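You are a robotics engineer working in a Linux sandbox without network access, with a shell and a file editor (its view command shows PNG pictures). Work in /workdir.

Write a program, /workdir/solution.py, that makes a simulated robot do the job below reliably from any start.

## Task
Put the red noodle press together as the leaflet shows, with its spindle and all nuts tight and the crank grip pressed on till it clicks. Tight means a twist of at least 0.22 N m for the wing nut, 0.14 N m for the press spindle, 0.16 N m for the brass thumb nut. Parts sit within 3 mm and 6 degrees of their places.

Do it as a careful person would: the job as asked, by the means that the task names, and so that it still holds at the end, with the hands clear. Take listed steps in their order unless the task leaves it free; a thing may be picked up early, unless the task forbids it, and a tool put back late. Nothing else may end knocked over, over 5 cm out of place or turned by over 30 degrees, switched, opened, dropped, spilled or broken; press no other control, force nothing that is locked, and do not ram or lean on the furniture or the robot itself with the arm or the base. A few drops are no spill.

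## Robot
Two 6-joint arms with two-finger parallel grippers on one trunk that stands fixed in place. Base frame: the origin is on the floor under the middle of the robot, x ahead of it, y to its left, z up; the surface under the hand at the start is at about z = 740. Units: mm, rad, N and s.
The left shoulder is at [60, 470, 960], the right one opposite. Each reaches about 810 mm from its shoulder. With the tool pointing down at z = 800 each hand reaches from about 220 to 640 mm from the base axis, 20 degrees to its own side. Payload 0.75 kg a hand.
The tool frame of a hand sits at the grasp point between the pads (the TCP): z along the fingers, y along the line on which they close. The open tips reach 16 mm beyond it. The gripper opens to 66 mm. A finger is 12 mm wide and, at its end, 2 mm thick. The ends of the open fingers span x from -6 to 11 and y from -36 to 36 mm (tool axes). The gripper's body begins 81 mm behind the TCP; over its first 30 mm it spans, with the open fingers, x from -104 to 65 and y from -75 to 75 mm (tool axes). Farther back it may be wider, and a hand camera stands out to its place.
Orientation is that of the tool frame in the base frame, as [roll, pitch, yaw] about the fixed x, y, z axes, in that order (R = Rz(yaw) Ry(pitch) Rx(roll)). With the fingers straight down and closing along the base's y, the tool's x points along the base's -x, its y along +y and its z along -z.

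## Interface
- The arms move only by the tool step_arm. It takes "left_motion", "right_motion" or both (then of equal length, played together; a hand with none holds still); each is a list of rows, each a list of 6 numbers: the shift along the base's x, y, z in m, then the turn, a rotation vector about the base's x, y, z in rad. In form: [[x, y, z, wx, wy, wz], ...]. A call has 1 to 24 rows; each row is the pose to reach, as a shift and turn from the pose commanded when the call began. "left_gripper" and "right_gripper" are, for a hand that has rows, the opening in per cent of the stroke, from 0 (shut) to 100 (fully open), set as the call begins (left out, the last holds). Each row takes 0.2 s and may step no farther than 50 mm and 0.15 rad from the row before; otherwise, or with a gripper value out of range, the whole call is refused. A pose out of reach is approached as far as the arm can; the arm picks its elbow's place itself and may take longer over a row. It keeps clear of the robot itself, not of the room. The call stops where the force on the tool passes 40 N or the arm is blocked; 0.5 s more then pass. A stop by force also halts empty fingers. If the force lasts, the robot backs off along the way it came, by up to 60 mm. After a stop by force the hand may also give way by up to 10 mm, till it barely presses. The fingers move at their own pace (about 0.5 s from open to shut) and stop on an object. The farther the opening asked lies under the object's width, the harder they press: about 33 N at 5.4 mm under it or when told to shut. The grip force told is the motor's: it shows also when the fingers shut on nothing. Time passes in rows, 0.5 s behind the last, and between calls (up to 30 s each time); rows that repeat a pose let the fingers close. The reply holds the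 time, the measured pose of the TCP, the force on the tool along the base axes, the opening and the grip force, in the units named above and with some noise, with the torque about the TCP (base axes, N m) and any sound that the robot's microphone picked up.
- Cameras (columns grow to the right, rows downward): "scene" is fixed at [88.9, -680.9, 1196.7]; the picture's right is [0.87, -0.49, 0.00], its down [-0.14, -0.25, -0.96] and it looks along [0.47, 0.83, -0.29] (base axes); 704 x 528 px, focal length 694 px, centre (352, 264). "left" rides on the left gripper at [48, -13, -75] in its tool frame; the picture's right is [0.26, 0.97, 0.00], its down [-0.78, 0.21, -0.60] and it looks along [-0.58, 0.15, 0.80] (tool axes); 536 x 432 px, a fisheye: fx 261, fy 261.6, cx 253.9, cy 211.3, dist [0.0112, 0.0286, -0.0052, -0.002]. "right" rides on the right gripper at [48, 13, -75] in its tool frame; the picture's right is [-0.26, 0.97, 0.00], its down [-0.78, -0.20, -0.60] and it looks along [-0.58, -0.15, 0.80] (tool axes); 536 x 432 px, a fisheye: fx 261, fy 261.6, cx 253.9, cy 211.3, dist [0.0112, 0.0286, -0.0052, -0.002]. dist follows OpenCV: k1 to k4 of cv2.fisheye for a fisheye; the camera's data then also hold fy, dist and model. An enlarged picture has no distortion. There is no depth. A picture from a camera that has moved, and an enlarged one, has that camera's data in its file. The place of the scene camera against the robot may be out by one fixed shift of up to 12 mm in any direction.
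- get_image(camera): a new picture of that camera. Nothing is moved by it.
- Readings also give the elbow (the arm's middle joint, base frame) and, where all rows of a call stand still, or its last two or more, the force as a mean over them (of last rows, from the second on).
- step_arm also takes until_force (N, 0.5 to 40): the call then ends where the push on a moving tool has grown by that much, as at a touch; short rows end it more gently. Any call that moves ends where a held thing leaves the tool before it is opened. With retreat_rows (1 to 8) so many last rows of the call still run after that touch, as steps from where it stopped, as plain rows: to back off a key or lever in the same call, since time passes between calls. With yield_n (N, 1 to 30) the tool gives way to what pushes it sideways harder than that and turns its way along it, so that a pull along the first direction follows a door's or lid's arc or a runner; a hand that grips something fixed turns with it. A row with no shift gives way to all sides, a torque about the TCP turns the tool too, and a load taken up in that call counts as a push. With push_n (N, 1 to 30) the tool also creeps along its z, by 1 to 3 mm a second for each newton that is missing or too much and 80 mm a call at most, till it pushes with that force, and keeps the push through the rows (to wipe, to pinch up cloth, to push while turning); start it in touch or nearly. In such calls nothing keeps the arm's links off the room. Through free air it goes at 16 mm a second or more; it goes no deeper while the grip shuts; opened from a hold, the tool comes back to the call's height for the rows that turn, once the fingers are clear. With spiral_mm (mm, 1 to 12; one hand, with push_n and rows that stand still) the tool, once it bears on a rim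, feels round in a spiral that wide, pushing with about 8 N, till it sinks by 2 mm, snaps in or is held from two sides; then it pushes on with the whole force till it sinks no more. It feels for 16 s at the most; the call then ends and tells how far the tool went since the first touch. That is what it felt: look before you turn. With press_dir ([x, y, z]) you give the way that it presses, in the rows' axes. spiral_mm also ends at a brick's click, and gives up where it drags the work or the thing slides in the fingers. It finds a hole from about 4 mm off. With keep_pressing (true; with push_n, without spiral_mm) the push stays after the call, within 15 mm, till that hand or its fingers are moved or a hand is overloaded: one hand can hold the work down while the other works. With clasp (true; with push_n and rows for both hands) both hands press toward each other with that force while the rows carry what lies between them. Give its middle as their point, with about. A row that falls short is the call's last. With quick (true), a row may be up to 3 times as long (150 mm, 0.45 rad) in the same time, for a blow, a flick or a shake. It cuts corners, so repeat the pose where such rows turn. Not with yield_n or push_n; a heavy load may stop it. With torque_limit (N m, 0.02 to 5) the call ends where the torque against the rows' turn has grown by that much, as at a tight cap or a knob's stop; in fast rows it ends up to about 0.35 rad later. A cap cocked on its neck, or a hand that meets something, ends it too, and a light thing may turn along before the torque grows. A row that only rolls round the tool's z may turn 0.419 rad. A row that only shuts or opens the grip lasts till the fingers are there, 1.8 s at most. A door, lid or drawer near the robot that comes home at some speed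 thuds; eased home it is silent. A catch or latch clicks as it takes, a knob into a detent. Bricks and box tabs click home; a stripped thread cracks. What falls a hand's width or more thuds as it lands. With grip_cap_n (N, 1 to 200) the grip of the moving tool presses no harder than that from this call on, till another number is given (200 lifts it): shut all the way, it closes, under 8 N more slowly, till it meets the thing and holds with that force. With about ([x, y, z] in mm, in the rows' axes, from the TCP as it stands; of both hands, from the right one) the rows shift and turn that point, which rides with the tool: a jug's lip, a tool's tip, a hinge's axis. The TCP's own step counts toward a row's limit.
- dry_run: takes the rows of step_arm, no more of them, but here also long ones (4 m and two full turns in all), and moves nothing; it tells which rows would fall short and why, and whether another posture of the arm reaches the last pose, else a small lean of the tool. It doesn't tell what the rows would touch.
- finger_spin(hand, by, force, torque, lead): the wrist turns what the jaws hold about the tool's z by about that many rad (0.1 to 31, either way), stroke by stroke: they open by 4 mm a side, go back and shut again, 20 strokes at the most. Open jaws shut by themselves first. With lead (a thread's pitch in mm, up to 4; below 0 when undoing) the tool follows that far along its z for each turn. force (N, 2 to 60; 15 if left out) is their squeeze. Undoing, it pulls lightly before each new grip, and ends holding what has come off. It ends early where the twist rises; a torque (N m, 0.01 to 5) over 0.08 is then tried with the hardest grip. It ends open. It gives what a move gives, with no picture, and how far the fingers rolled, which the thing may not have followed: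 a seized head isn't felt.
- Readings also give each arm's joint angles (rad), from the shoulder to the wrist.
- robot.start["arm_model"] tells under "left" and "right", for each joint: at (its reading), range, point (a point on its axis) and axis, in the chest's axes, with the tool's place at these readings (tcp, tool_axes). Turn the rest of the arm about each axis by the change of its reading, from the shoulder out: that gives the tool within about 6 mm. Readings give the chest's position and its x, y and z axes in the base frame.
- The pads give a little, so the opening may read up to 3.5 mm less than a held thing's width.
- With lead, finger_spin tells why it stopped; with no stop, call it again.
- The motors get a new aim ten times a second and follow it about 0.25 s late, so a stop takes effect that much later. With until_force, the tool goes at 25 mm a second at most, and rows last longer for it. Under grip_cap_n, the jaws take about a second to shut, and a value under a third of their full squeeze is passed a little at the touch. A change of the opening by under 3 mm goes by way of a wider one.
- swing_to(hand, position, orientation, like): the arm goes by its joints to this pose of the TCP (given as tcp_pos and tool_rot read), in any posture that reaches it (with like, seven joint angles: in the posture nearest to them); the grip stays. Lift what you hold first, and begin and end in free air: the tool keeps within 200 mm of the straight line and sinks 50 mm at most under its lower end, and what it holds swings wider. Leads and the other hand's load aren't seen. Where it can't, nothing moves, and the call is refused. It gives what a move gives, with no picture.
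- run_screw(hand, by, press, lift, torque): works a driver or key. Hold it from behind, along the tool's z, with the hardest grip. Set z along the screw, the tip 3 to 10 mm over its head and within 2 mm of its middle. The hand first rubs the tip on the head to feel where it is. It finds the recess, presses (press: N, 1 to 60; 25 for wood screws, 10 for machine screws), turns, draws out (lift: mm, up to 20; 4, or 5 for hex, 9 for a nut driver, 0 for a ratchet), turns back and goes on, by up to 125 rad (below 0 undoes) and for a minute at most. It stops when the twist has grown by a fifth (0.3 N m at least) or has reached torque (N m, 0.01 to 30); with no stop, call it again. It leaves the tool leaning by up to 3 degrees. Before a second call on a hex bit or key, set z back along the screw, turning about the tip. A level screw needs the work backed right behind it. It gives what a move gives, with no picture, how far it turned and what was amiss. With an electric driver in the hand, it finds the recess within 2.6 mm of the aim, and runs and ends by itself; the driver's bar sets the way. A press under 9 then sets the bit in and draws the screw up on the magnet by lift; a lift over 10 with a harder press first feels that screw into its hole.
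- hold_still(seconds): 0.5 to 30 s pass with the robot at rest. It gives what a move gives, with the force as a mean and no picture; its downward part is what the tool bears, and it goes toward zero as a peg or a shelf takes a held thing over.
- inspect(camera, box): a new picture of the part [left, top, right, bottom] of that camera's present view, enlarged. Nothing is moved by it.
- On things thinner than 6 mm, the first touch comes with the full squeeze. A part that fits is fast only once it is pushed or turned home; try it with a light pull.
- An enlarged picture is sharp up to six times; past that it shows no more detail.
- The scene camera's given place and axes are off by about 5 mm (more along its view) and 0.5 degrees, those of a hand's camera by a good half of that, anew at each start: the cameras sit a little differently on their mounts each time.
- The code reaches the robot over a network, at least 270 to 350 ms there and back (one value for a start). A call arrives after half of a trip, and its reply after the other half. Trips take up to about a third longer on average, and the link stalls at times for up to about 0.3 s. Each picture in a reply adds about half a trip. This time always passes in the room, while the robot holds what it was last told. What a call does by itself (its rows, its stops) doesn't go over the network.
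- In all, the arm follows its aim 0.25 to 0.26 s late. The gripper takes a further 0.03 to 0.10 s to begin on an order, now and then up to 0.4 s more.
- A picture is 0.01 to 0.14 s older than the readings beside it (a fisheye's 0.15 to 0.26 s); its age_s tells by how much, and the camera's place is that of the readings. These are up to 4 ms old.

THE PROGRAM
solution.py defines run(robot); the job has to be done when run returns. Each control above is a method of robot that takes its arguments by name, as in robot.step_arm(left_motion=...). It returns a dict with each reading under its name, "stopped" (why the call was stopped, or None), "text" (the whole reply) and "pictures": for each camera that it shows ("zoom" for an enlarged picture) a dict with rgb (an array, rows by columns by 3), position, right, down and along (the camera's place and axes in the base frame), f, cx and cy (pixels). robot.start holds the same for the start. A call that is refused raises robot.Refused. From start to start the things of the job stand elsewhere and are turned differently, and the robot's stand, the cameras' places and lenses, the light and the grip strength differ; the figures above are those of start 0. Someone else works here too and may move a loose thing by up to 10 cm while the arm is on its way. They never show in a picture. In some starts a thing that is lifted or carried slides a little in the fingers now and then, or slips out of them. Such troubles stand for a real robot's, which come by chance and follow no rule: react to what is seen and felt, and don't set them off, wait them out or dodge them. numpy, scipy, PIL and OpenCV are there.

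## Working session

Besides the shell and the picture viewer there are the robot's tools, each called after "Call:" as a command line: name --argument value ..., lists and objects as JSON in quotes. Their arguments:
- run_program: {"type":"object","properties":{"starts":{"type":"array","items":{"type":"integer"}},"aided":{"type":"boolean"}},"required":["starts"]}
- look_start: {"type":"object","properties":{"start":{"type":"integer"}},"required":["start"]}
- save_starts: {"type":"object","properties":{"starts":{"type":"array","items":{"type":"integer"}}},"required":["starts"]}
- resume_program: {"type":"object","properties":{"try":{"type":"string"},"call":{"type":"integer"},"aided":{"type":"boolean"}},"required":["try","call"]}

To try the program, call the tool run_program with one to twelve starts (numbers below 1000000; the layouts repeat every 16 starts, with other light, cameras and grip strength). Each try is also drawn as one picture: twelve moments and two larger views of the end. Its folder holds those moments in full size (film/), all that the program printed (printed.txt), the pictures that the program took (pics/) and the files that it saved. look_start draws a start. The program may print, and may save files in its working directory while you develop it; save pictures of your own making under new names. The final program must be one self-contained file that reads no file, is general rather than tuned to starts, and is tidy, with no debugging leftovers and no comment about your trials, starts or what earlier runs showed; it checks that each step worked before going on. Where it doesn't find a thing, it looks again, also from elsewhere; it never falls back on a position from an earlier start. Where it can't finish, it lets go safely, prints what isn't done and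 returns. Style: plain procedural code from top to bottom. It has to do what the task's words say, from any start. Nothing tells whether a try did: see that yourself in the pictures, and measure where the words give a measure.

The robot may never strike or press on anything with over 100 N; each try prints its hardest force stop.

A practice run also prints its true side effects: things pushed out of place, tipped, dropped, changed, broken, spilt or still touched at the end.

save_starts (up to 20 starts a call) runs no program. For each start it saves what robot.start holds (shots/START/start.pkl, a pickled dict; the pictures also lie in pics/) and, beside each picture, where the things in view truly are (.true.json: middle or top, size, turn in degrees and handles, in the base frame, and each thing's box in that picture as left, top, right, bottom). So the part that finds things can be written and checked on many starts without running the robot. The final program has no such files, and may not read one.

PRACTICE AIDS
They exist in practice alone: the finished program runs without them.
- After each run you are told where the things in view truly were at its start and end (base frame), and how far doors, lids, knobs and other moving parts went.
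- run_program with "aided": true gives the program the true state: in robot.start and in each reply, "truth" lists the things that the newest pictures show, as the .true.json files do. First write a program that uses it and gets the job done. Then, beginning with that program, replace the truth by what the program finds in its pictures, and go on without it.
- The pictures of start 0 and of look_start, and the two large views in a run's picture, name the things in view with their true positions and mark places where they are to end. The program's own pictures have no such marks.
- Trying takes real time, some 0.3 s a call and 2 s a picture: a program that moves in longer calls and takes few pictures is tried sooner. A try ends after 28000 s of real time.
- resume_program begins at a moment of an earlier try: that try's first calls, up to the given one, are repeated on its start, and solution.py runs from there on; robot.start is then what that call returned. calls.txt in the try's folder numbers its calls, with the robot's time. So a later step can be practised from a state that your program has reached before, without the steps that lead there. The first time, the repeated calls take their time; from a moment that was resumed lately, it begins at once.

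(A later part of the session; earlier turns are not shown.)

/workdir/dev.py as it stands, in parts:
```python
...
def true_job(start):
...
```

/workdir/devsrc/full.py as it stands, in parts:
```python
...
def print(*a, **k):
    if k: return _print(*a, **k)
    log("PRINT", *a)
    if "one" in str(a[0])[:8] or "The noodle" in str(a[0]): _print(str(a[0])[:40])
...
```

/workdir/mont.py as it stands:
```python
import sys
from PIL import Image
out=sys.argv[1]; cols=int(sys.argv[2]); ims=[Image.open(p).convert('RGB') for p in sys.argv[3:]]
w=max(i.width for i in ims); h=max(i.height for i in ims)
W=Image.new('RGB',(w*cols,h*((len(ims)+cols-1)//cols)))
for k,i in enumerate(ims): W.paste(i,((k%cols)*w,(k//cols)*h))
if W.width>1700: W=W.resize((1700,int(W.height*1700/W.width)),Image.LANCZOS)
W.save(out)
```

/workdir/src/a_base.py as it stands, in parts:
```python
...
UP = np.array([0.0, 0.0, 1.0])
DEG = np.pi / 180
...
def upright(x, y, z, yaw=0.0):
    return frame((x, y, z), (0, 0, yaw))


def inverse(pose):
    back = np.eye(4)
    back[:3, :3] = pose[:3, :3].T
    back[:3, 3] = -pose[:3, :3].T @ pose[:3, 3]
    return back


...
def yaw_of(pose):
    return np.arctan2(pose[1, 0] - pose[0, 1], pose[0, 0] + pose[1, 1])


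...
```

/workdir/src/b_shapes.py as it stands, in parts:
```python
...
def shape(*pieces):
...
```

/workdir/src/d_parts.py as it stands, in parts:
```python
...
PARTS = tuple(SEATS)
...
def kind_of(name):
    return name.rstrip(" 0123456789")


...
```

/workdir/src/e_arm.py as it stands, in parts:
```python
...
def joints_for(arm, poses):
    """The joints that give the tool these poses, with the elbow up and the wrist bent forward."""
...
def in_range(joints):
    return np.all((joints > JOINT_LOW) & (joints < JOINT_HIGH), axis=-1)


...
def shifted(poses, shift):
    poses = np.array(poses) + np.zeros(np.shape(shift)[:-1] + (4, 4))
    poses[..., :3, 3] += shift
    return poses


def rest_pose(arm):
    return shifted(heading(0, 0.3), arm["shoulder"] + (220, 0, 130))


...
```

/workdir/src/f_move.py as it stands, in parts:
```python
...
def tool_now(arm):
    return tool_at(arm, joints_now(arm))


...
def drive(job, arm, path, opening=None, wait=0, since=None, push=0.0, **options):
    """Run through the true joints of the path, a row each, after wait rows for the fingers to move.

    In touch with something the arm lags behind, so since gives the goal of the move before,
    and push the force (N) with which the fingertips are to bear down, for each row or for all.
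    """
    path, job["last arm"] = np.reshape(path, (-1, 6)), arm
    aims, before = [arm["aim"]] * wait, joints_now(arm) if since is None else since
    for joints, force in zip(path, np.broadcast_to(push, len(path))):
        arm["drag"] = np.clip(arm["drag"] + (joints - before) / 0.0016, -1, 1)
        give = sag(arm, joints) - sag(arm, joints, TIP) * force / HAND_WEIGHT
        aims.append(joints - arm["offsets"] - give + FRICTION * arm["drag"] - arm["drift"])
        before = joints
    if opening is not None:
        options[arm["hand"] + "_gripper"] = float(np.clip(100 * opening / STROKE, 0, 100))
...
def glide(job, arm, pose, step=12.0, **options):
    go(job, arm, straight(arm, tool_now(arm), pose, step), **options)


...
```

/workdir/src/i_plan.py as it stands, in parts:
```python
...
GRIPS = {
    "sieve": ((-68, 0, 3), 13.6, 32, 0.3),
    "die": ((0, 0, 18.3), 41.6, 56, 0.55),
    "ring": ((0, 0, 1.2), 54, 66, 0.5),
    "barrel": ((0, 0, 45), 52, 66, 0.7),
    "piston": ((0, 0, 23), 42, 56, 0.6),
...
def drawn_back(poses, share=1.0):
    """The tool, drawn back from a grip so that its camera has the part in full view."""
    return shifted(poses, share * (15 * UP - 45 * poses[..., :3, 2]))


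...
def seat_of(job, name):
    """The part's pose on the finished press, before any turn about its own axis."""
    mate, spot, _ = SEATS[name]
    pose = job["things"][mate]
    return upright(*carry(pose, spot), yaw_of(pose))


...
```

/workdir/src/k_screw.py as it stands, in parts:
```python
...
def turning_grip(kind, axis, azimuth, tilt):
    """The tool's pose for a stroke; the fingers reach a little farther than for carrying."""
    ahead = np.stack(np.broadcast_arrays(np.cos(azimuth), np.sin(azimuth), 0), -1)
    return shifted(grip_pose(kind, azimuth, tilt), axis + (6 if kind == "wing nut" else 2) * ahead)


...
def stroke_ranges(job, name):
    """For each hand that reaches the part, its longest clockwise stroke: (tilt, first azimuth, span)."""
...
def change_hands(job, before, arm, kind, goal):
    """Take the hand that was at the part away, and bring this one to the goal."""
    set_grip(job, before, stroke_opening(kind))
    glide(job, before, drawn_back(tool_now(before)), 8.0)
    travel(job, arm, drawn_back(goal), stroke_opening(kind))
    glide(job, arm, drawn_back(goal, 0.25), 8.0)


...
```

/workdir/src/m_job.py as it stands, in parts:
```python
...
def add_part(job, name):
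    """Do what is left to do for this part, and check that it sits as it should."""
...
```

```bash
cd /workdir; awk '$1>=112 && $1<=134' runs/022_start33/log.txt | cut -c1-150 | head -24; ls runs/022_start33/fits | tail -8; echo; awk '$1>=186 && $1<=202' runs/022_start36/log.txt | cut -c1-150 | head -12;  ls runs/022_start36/fits | tail -12 | head -3
```

```text
 113  249.5   settle miss 0.28/0.6 F[-2.7, -5.0, 0.1]
 114  251.4   lower 15.0>3.0 behind 2.0 side [-0.1, 0.2] F[1.9, 0.6, 2.3]
 115  252.9   lower 3.0>-4.0 behind 6.4 side [0.8, 0.9] F[-2.9, -2.8, 5.9]
 116  255.5   set_grip 63 -> 63.3
 118  258.0     fit in sight_press 0.59 [0.4, -0.3, 1.1] [-0.2, 0.1, -0.1] sd [0.2, 0.1, 0.2]
 118  258.0     fit in sight_seated 0.58 [-0.4, -0.4, -2.3] [0.4, -0.0, 0.0] sd [0.3, 0.1, 0.2]
 119  258.0   sight_seated ring True [0.7, 0.4, -0.1] lean 0.7 yaw -99.5 []
 119  258.0 == saved ring at call 119
 119  258.0   plan_move barrel left az 20 tilt 63 to [513.7, -30.9, 829.0] [-0.0, -0.0, -110.1] True
 123  272.7     fit in sight_part 0.66 [0.7, -0.1, 0.5] [0.0, -0.2, 0.0] sd [0.1, 0.1, 0.0]
 126  278.0   settle miss 0.55/0.9 F[-5.6, 5.8, 3.5]
 127  279.8   set_grip 0 -> 51.4
 132  312.4     fit in sight_load 0.18 [-0.0, 0.1, -1.0] [0.3, 0.1, 0.0] sd [0.1, 0.4, 0.2]
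 132  312.4     fit in sight_load 0.40 [-0.0, -0.9, 0.5] [-13.6, -0.4, -0.0] sd [0.1, 0.5, 0.1]
 132  312.4 PRINT barrel: the barrel isn't seen in the fingers
 134  314.8     fit in sight_load 0.18 [0.2, 0.2, -0.1] [0.9, 0.0, -0.0] sd [0.1, 0.3, 0.1]
 134  314.8     fit in sight_load 0.40 [-0.1, -3.7, -1.5] [-13.8, 0.3, -0.0] sd [0.2, 0.2, 0.1]
 134  314.8 PRINT barrel: the barrel isn't seen in the fingers
 134  314.8 PRINT barrel: there is no clear way for the hand
 134  314.8 PRINT barrel: there is no clear way for the hand
 134  314.8 PRINT barrel: there is no clear way for the hand
 134  314.8 PRINT barrel: there is no clear way for the hand
 134  314.8 PRINT barrel: there is no clear way for the hand
 134  314.8 PRINT barrel: there is no clear way for the hand
0108_027.jpg
0118_028.jpg
0118_029.jpg
0123_030.jpg
0132_031.jpg
0132_032.jpg
0134_033.jpg
0134_034.jpg

 186  348.0     fit in sight_press 0.59 [-0.2, 0.6, 0.9] [-0.0, 0.2, -0.0] sd [0.1, 0.6, 0.4]
 186  348.0     fit in sight_seated 0.72 [-0.4, -0.6, -1.6] [0.1, 0.4, -0.2] sd [0.1, 0.2, 0.1]
 187  348.0   sight_seated cross head True [1.1, -0.3, -0.4] lean 0.4 yaw -0.2 [(940.0, -90.0, 0)]
 187  348.0 == saved crosshead at call 187
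 187  348.0   plan_move wing nut 1 right az 447 tilt 0 to [326.6, -61.2, 740.0] [0.0, 0.0, 80.0] False
 190  362.9     fit in sight_part 0.56 [0.5, -0.6, -0.6] [0.0, 0.0, -0.2] sd [0.1, 0.1, 0.5]
 195  370.3   settle miss 0.62/0.9 F[1.9, 2.4, 0.2]
 196  371.6   set_grip 0 -> 14.8
 199  376.4     fit in sight_load 0.43 [-0.2, 0.1, 0.2] [0.1, -0.5, 0.5] sd [0.1, 0.2, 0.3]
 199  376.4     fit in sight_load 0.46 [-0.2, -0.1, 0.6] [0.0, -0.0, -0.2] sd [0.1, 0.2, 0.3]
 199  376.4 PRINT wing nut 1: the wing nut isn't seen in the fingers
 201  378.6     fit in sight_load 0.45 [0.3, -0.0, 0.7] [0.2, 0.1, -0.1] sd [0.1, 0.2, 0.3]
0211_065.jpg
0211_066.jpg
0213_067.jpg
```

```bash
cd /workdir; python3 mont.py /tmp/a.png 3 runs/022_start33/fits/0132_031.jpg runs/022_start33/fits/0132_032.jpg $(ls runs/022_start36/fits/0199*|head -1) $(ls runs/022_start46/fits/008*|head -1) $(ls runs/022_start43/fits/06[67]*|head -2) >/dev/null; python3 -c "
import cv2; i=cv2.imread('/tmp/a.png'); print(i.shape); cv2.imwrite('/tmp/a.png',cv2.resize(i,None,fx=1300/i.shape[1],fy=1300/i.shape[1],interpolation=cv2.INTER_AREA))"; awk '$1>=78 && $1<=86' runs/022_start46/log.txt | cut -c1-150;  awk '$1>=640 && $1<=672' runs/022_start43/log.txt | cut -c1-130
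```

```text
(1133, 1700, 3)
  79  191.7     fit in sight_press 0.56 [0.6, 0.4, 1.1] [-0.1, 0.1, 0.1] sd [0.2, 0.1, 0.2]
  79  191.7     fit in sight_seated 0.63 [-0.6, -0.0, 0.0] [0.0, 0.7, -0.0] sd [0.2, 0.1, 0.2]
  80  191.7   sight_seated die True [1.0, -0.1, -0.1] lean 0.1 yaw 160.1 []
  80  191.7 == saved die at call 80
  80  191.7   plan_move ring left az 50 tilt 42 to [507.9, 32.1, 821.9] [0.0, 0.0, -49.3] True
  82  196.4     fit in sight_part 0.59 [0.2, -0.5, 0.1] [-0.1, 0.1, 0.0] sd [0.1, 0.2, 0.1]
  85  201.8   settle miss 0.66/0.9 F[-3.5, 5.0, 2.7]
  86  203.2   set_grip 0 -> 0.0
  86  203.2 PRINT ring: the fingers closed to 0 mm on the ring
 640 1360.9   settle miss 0.61/0.9 F[-3.8, 2.7, 3.2]
 641 1362.2   set_grip 0 -> 24.7
 645 1372.2     fit in sight_load 0.58 [-0.0, 0.8, -0.4] [-0.1, 0.1, -0.9] sd [0.1, 0.1, 0.1]
 645 1372.2     fit in sight_press 0.58 [-0.6, 0.3, -0.1] [0.3, -0.0, 0.1] sd [0.3, 0.3, 0.6]
 645 1372.2     fit in aim_load 0.55 [-0.0, -0.2, -0.0] [0.0, 0.0, 0.0] sd [0.2, 0.2, 0.3]
 652 1381.4   settle miss 1.73/0.6 F[3.2, -1.3, -0.2]
 653 1383.3   lower 38.5>26.5 behind -4.1 side [-0.2, -1.1] F[8.6, -7.1, 2.2]
 654 1385.2   lower 26.5>12.5 behind 6.8 side [0.5, -1.1] F[4.5, -4.4, 6.6]
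 655 1390.5   feel_round r1.5 behind 5.9 side [0.3, -0.0] F[6.5, -5.2, 5.1]
 656 1392.7   lower 12.5>-4.0 behind 22.3 side [0.5, -0.2] F[1.5, -1.5, 10.9]
 657 1398.0   feel_round r1.5 behind 22.1 side [0.6, -0.3] F[2.4, -2.0, 11.4]
 658 1403.2   feel_round r3.0 behind 21.3 side [1.2, -0.6] F[2.9, -4.1, 9.3]
 660 1405.2     fit in sight_load 0.22 [1.3, -1.5, 0.5] [1.6, 1.3, 0.7] sd [0.1, 0.1, 0.2]
 660 1405.2     fit in sight_load 0.57 [0.7, -0.7, 5.2] [-2.4, -2.1, 2.2] sd [0.1, 0.1, 0.1]
 660 1405.2     fit in sight_press 0.55 [-0.1, 0.6, -0.1] [0.2, 0.0, 0.1] sd [0.4, 0.4, 0.5]
 660 1405.2     fit in aim_load 0.36 [-0.4, -0.4, -0.0] [0.0, 0.0, 0.1] sd [0.3, 0.2, 0.3]
 664 1412.4   settle miss 0.77/0.6 F[-2.1, 2.0, -0.4]
 665 1414.3   lower 38.5>26.5 behind -1.3 side [-0.0, -0.7] F[10.7, -7.9, 2.5]
 666 1416.1   lower 26.5>12.5 behind 11.4 side [0.1, -1.2] F[9.0, -7.1, 6.0]
 667 1421.4   feel_round r1.5 behind 11.2 side [0.3, -1.2] F[8.7, -6.9, 5.4]
 668 1426.8   feel_round r3.0 behind 11.2 side [0.3, -1.2] F[8.1, -7.0, 5.5]
 670 1428.5     fit in sight_load 0.22 [0.9, -0.9, 0.5] [1.5, 1.6, 0.0] sd [0.2, 0.1, 0.2]
 670 1428.5     fit in sight_load 0.56 [-0.9, 0.3, -5.1] [0.3, 0.4, 1.0] sd [0.1, 0.1, 0.1]
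 670 1428.5     fit in sight_press 0.59 [-0.4, 0.9, 0.3] [-0.1, 0.1, 0.0] sd [0.4, 0.4, 0.7]
 670 1428.5     fit in aim_load 0.44 [0.3, -0.3, 0.0] [0.0, 0.0, 0.5] sd [0.3, 0.3, 0.3]
```

View /tmp/a.png

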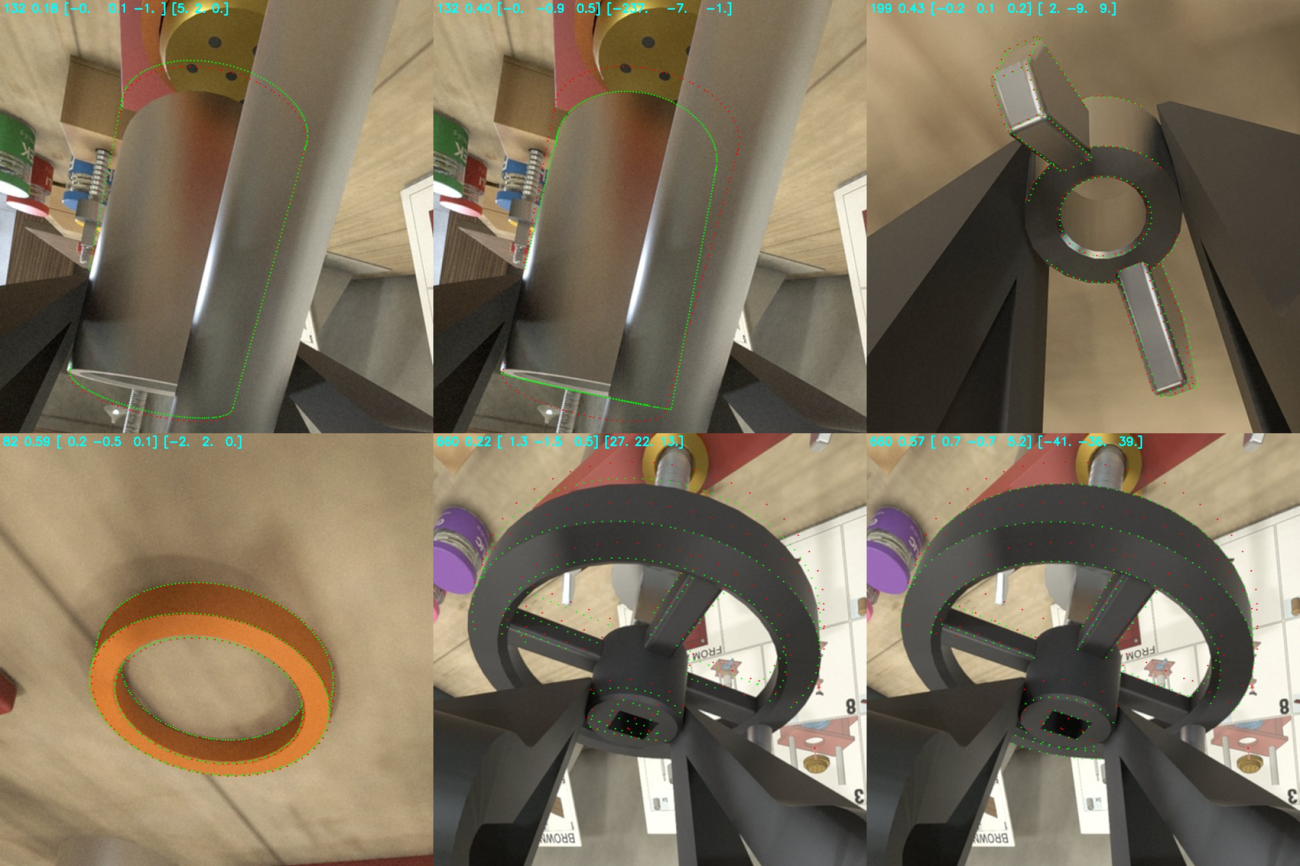

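```bash
cd /workdir; awk '$1>=86 && $1<=125' runs/022_start46/log.txt | grep -v "fit in\|lower\|feel" | cut -c1-150 | head -12; grep "sight_seated [a-z]\|plan_move\|saved\|stroke_r" runs/022_start43/log.txt | grep -v "fit in\|saved" | cut -c1-150 | head -30|tail -19;  awk '$1>=560 && $1<=634' runs/022_start43/log.txt | grep "turn \|on_thread \[" | grep -v "fit in" | tail -8 | cut -c1-120
```

```text
  86  203.2   set_grip 0 -> 0.0
  86  203.2 PRINT ring: the fingers closed to 0 mm on the ring
  93  216.3   plan_move ring left az 60 tilt 42 to [507.9, 32.1, 821.9] [0.0, 0.0, -59.3] True
  98  226.3   settle miss 0.49/0.9 F[-0.3, -3.5, 5.8]
  99  228.1   set_grip 0 -> 51.3
 105  238.9   settle miss 0.25/0.6 F[-0.7, -0.1, 2.1]
 108  243.9   set_grip 63 -> 63.0
 111  246.4   sight_seated ring True [0.6, -0.3, 0.1] lean 0.4 yaw 139.7 []
 111  246.4 == saved ring at call 111
 111  246.4   plan_move barrel left az 50 tilt 55 to [507.9, 32.1, 828.7] [0.0, 0.0, -49.3] True
 118  259.2   settle miss 1.09/0.9 F[-4.7, 6.7, 2.6]
 119  260.9   set_grip 0 -> 50.4
 108  235.4   sight_seated ring True [0.0, 0.0, 0.3] lean 0.5 yaw 129.9 []
 108  235.4   plan_move barrel left az 30 tilt 55 to [516.1, 77.4, 828.4] [0.0, 0.0, -29.8] True
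 130  274.4   sight_seated barrel True [-1.1, 0.2, 0.7] lean 0.1 yaw 170.1 [(829.0, 100.0, 0)]
 130  274.4   plan_move piston left az 300 tilt 35 to [515.0, 77.7, 884.1] [0.0, 0.0, 40.3] True
 154  317.3   sight_seated piston True [0.9, -0.0, -0.9] lean 0.4 yaw 69.9 [(884.0, -153.0, 0)]
 154  317.3   plan_move cross head left az 183 tilt 42 to [515.2, 78.3, 940.2] [-0.0, -0.0, -179.6] True
 176  360.0   sight_seated cross head True [-0.4, -0.4, -0.6] lean 0.2 yaw 179.7 [(940.0, 90.0, 0)]
 176  360.0   plan_move wing nut 1 left az 256 tilt 35 to [514.8, 136.3, 956.2] [0.0, 0.0, 160.4] True
 193  394.6   stroke_ranges {'left': [35.0, 30.0, 140.0]}
 309  626.0   sight_seated wing nut 1 True [-0.2, 0.3, 0.1] lean 1.0 yaw -47.8 [(956.0, -47.0, 0)]
 309  626.0   plan_move wing nut 2 left az 41 tilt 48 to [515.7, 20.3, 956.2] [0.0, 0.0, -9.6] True
 325  658.9   stroke_ranges {'left': [48.0, 0.0, 90.0], 'right': [55.0, 85.0, 75.0]}
 549 1130.5   sight_seated wing nut 2 True [-0.4, 0.1, 0.1] lean 0.5 yaw 140.8 [(956.0, -47.0, 0), (956.0, 141.0, 0)]
 549 1130.5   plan_move spindle left az 320 tilt 48 to [514.8, 77.9, 919.6] [0.0, 0.0, 130.1] True
 569 1168.6   stroke_ranges {'left': [55.0, 20.0, 120.0], 'right': [63.0, 75.0, 50.0]}
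 616 1303.0   sight_seated spindle True [0.1, 1.2, -0.4] lean 0.2 yaw 118.9 [(920.0, -51.0, 0)]
 616 1303.0   plan_move wheel right az 39 tilt 20 to [335.3, 67.0, 740.0] [0.0, 0.0, -40.0] False
 632 1341.3   plan_move wheel left az 240 tilt 35 to [514.8, 78.8, 1017.9] [0.0, 0.0, 29.1] True
 730 1552.6   plan_move wheel left az 260 tilt 35 to [514.8, 78.8, 1017.9] [0.0, 0.0, 29.1] True
 597 1257.2   sight_on_thread [-0.9, 1.8, 0.8] yaw 97
 598 1262.8   turn 120 F[-8.4, 3.2, 0.3] Mz0.09 w27.0 dz-0.3 
 600 1267.8   sight_on_thread [-0.9, 1.7, -0.7] yaw 163
 602 1274.7   turn 120 F[-10.2, 2.5, 0.2] Mz0.41 w27.0 dz-0.5 
 604 1279.7   sight_on_thread [-0.8, 1.7, -0.0] yaw -137
 608 1288.3   turn 120 F[-9.6, 3.4, -0.6] Mz0.46 w27.3 dz2.4 
 610 1293.0   sight_on_thread [-1.0, 1.9, -0.6] yaw -137
 612 1299.5   turn 120 F[-8.8, 2.6, 1.1] Mz0.49 w27.3 dz2.9 
```

```bash
cd /workdir; f=runs/022_start43/fits; python3 mont.py /tmp/a.png 3 $(ls $f/0610*|tail -1) $(ls $f/061[456]*|tail -1) $(ls $f/0645*|tail -1) $(ls runs/022_start46/fits/009[0-3]*|tail -1)  runs/022_start46/film/$(ls runs/022_start46/film | sed -n 3p) runs/022_start47/film/$(ls runs/022_start47/film | sed -n 12p) >/dev/null; python3 -c "
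import cv2; i=cv2.imread('/tmp/a.png'); print(i.shape); cv2.imwrite('/tmp/a.png',cv2.resize(i,None,fx=1400/i.shape[1],fy=1400/i.shape[1],interpolation=cv2.INTER_AREA))"; awk '$1>=86 && $1<=96' runs/022_start46/log.txt | grep "fit in" | cut -c1-150; awk '$1>=119 && $1<=122' runs/022_start46/log.txt | cut -c1-100; grep -A2 "^ *12[01]" runs/022_start46/calls.txt | head -3 | cut -c1-200; awk '$1>=55 && $1<=63' runs/022_start33/log.txt | cut -c1-100; awk '$1>=96' runs/022_start47/log.txt | cut -c1-130 | head -8
```

```text
(1133, 1700, 3)
  95  221.2     fit in sight_part 0.57 [0.5, 0.0, -0.3] [-0.1, 0.1, 0.0] sd [0.1, 0.2, 0.1]
 119  260.9   set_grip 0 -> 50.4
 121  265.8 STOPPED stopped in row 10 (left hand): the held thing left the tool; the commanded pose 
 121  265.8 PRINT barrel: the left hand was stopped: stopped in row 10 (left hand): the held thing l
120 262.6 s step_arm
121 265.8 s step_arm
122 267.2 s step_arm
  56  133.5     fit in sight_part 0.62 [1.2, 0.3, 1.3] [-0.0, 0.0, 0.0] sd [0.2, 0.1, 0.1]
  60  140.4   settle miss 0.55/0.9 F[0.6, 1.6, 1.1]
  61  142.2   set_grip 0 -> 40.8
  63  146.2 STOPPED stopped in row 7 (right hand): the held thing left the tool; the commanded pose 
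  63  146.2 PRINT die: the right hand was stopped: stopped in row 7 (right hand): the held thing lef
  97  216.2     fit in sight_part 0.65 [-0.2, 1.1, -0.3] [-0.1, -0.2, 0.0] sd [0.1, 0.1, 0.1]
 105  227.4   settle miss 2.11/0.9 F[-0.9, 0.3, -2.8]
 106  229.1   set_grip 0 -> 51.3
 107  230.8 PRINT barrel: there is no clear way for the hand
 107  230.8 PRINT barrel: there is no clear way for the hand
 107  230.8 PRINT barrel: there is no clear way for the hand
 107  230.8 PRINT barrel: there is no clear way for the hand
 107  230.8 PRINT barrel: there is no clear way for the handls: cannot access 'runs/022_start46/fits/009[0-3]*': No such file or directory
```

View /tmp/a.png

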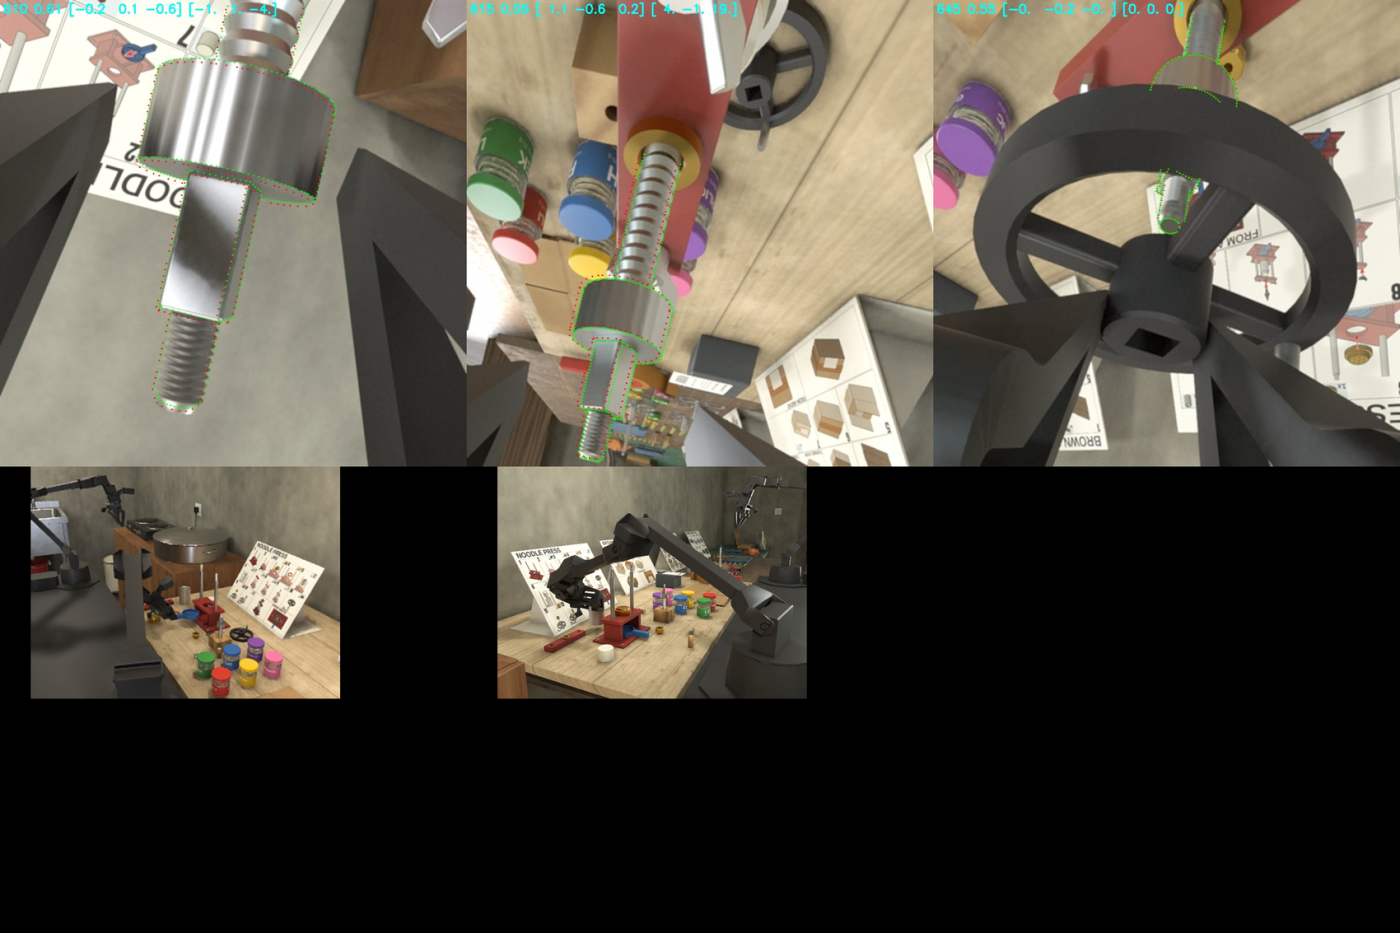

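```bash
cd /workdir
python3 - <<'E'
import pickle,numpy as np
np.set_printoptions(suppress=True,precision=2,linewidth=200)
s=pickle.load(open('/workdir/shots/0/start.pkl','rb')); print(np.array(s['arm_model']['right']['range']).T)
for run,calls in (('022_start46',(86,99,119,120,121)),('022_start33',(61,62,63))):
    t=pickle.load(open('/workdir/runs/%s/trace.pkl'%run,'rb'))
    for c,n,k,r in t['readings']:
        if c in calls:
            h='left' if 'left_motion' in k else 'right'; print(run,c,r[h+'_tcp_pos'],r[h+'_gripper_width'],r['clock'],len(k[h+'_motion']),r.get('heard'))
E
cat > dry.py <<'E'
exec(open('/workdir/dev.py').read())
NOTE=[]
def drive(job, arm, path, opening=None, wait=0, since=None, push=0.0, **o):
    path, job["last arm"] = np.reshape(path, (-1, 6)), arm
    if len(path):
        if not in_range(path).all(): NOTE.append('RANGE(%s)'%sys._getframe(2).f_code.co_name)
        arm["read"] = path[-1] - arm["offsets"]
    if opening is not None: arm["opening"] = opening or DRY["width"]
    return {"stopped": None}
DRY={"width":0}
def photograph(*a,**k): return {}
def sight_part(job, arm, name): return True
def holding(*a): return True
def sight_load(*a): pass
def aim_load(job, arm, seat): return seat @ inverse(arm["load"][1])
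def lower(job, arm, goal, start, end): drive(job, arm, joints_for(arm, shifted(goal, max(end,0) * UP))); return 0
def press_on(job, arm, goal): job["heard"]="snap"
def sight_seated(job, arm, name):
    p=seat_of(job,name); job["things"][name]=upright(*p[:3,3],yaw_of(job["things"][name]) if name!="spindle" else rng.uniform(0,6)); return True
def screw_down(job, arm, name):
    kind=kind_of(name); R=stroke_ranges(job,name); NOTE.append('/'.join('%s%.0f'%(h[0],r[2]/DEG) for h,r in R.items()))
    for h,r in R.items():
        DRY["width"]=GRIPS[kind][1]; change_hands(job,arm,job["arms"][h],kind,turning_grip(kind,job["things"][name][:3,3],r[1],r[0])); arm=job["arms"][h]
    glide(job, arm, drawn_back(tool_now(arm)), 8.0)
_take=take
def take(job, arm, name, grip):
    DRY["width"]=grip["width"]; p=job["things"][name]@grip["pose"]; z=p[:3,2]
    NOTE.append('%s%.0f/%.0f%s:%.1f'%(arm['hand'][0],np.arctan2(z[1],z[0])/DEG,np.arccos(-z[2])/DEG,'f'*(p[2,0]>0.05),job.get('cost',0))); _take(job, arm, name, grip)
def dry_job(s,seed=0):
    global rng
    rng=np.random.default_rng(seed*100+s); job=true_job(s); job.update(fitted=[],heard="")
    if seed:
        shift=np.r_[rng.normal(0,4,2),0]
        for k in job["things"]: job["things"][k]=shifted(job["things"][k],shift+(k not in("spindle","block"))*np.r_[rng.normal(0,1,2),0])
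    for arm in job["arms"].values():
        arm["offsets"]=rng.normal(0,1,6)*(.02,.02,.02,.05,.03,.03)*(seed>0); arm["read"]=joints_for(arm,rest_pose(arm))-arm["offsets"]; arm["opening"]=66; job["last arm"]=arm
    return job
if __name__=="__main__" and len(sys.argv)>1:
  for arg in sys.argv[1:]:
    s,seed=(list(map(int,arg.split('.')))+[0])[:2]; job=dry_job(s,seed); t=time.time(); txt=''
    for name in PARTS:
        NOTE.clear(); t1=time.time()
        try: add_part(job,name)
        except Setback as e:
            NOTE.append('FAIL '+str(e)[:18]); job['things'][name]=seat_of(job,name)
            for arm in job["arms"].values(): arm["load"]=None; arm["read"]=joints_for(arm,rest_pose(arm))-arm["offsets"]
        job['fitted'].append(name); line=' |'+name[:2]+name[-1]+' '+' '.join(dict.fromkeys(NOTE))
        import os
        if os.environ.get('ALL') or 'FAIL' in line or 'RANGE' in line or time.time()-t1>20: txt+=line+('(%.0fs)'%(time.time()-t1))*(time.time()-t1>20)
    print(arg,'%.0fs'%(time.time()-t),txt,flush=True)
E
python3 - <<'E'
exec(open('/workdir/dev.py').read())
for s,n in ((12,'sieve'),(5,'sieve'),(6,'cross head'),(15,'wheel'),(13,'wing nut 2'),(0,'ring'),(2,'wing nut'),(3,'piston'),(3,'wing nut'),(5,'thumb nut'),(6,'crank grip'),(7,'thumb nut'),(8,'wing nut'),(9,'ring'),(10,'ring'),(11,'thumb nut')):
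    T=true_job(s)['things']
    print(s,n,[(T[k][:2,3].round().tolist(),round(yaw_of(T[k])/DEG)) for k in T if k.startswith(n)],'stand',T['stand'][:2,3].round())
E
```

```text
[[-3.05 -1.82  0.    0.03 -3.05 -1.83 -3.05]
 [ 3.05  1.22  0.    3.11  3.05  2.2   3.05]]
022_start46 86 [398.7, 117.3, 754.8] 0.0 203.2 1 None
022_start46 99 [337.3, 169.0, 753.5] 51.3 228.1 1 None
022_start46 119 [488.3, 203.4, 795.8] 50.4 260.9 1 None
022_start46 120 [485.9, 205.7, 817.8] 50.4 262.6 4 None
022_start46 121 [448.2, 225.5, 979.1] 0.0 265.8 24 None
022_start33 61 [415.9, 72.5, 776.2] 40.8 142.2 1 None
022_start33 62 [413.9, 67.3, 796.2] 40.8 143.9 4 None
022_start33 63 [367.1, 50.9, 892.3] 0.0 146.2 14 None
12 sieve [([245.0, 278.0], 97)] stand [462. 227.]
5 sieve [([350.0, 115.0], 74)] stand [512.  77.]
6 cross head [([259.0, 272.0], 177)] stand [512.  77.]
15 wheel [([583.0, 44.0], 147)] stand [512. 177.]
13 wing nut 2 [([408.0, 71.0], -96)] stand [512.  77.]
0 ring [([622.0, 34.0], -49)] stand [512.  77.]
2 wing nut [([318.0, -130.0], 100), ([642.0, 40.0], 51)] stand [512.  77.]
3 piston [([621.0, 18.0], -139)] stand [512. -23.]
3 wing nut [([633.0, -71.0], -170), ([322.0, -200.0], -180)] stand [512. -23.]
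5 thumb nut [([633.0, 78.0], -107)] stand [512.  77.]
6 crank grip [([605.0, 19.0], -7)] stand [512.  77.]
7 thumb nut [([611.0, 68.0], 41)] stand [512.  77.]
8 wing nut [([596.0, 165.0], -99), ([385.0, 261.0], -132)] stand [512. 177.]
9 ring [([602.0, 195.0], -28)] stand [512. 177.]
10 ring [([631.0, 79.0], -8)] stand [512.  77.]
11 thumb nut [([620.0, 5.0], 140)] stand [512.  77.]
```

```bash
cd /workdir; ls runs/022_start46/pics | awk -F_ '$1>121 && $1<190' | tr '\n' ' '; p=runs/022_start46/pics; python3 mont.py /tmp/a.png 3 $(ls $p/* | awk -F/ '{split($NF,a,"_"); if(a[1]>121 && a[1]<190) print}' | grep -v json | head -6) >/dev/null; python3 -c "
import cv2; i=cv2.imread('/tmp/a.png'); cv2.imwrite('/tmp/a.png',cv2.resize(i,None,fx=1400/i.shape[1],fy=1400/i.shape[1],interpolation=cv2.INTER_AREA))"
```

```text
124_zoom.json 124_zoom.png 133_zoom.json 133_zoom.png 134_scene.json 134_scene.png 136_zoom.json 136_zoom.png 149_zoom.json 149_zoom.png 152_zoom.json 152_zoom.png 154_zoom.json 154_zoom.png 156_zoom.json 156_zoom.png 159_zoom.json 159_zoom.png 161_zoom.json 161_zoom.png 163_zoom.json 163_zoom.png 167_zoom.json 167_zoom.png 169_zoom.json 169_zoom.png 171_zoom.json 171_zoom.png 173_zoom.json 173_zoom.png 177_zoom.json 177_zoom.png 179_zoom.json 179_zoom.png 181_zoom.json 181_zoom.png 183_zoom.json 183_zoom.png 187_zoom.json 187_zoom.png 189_zoom.json 189_zoom.png 
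```

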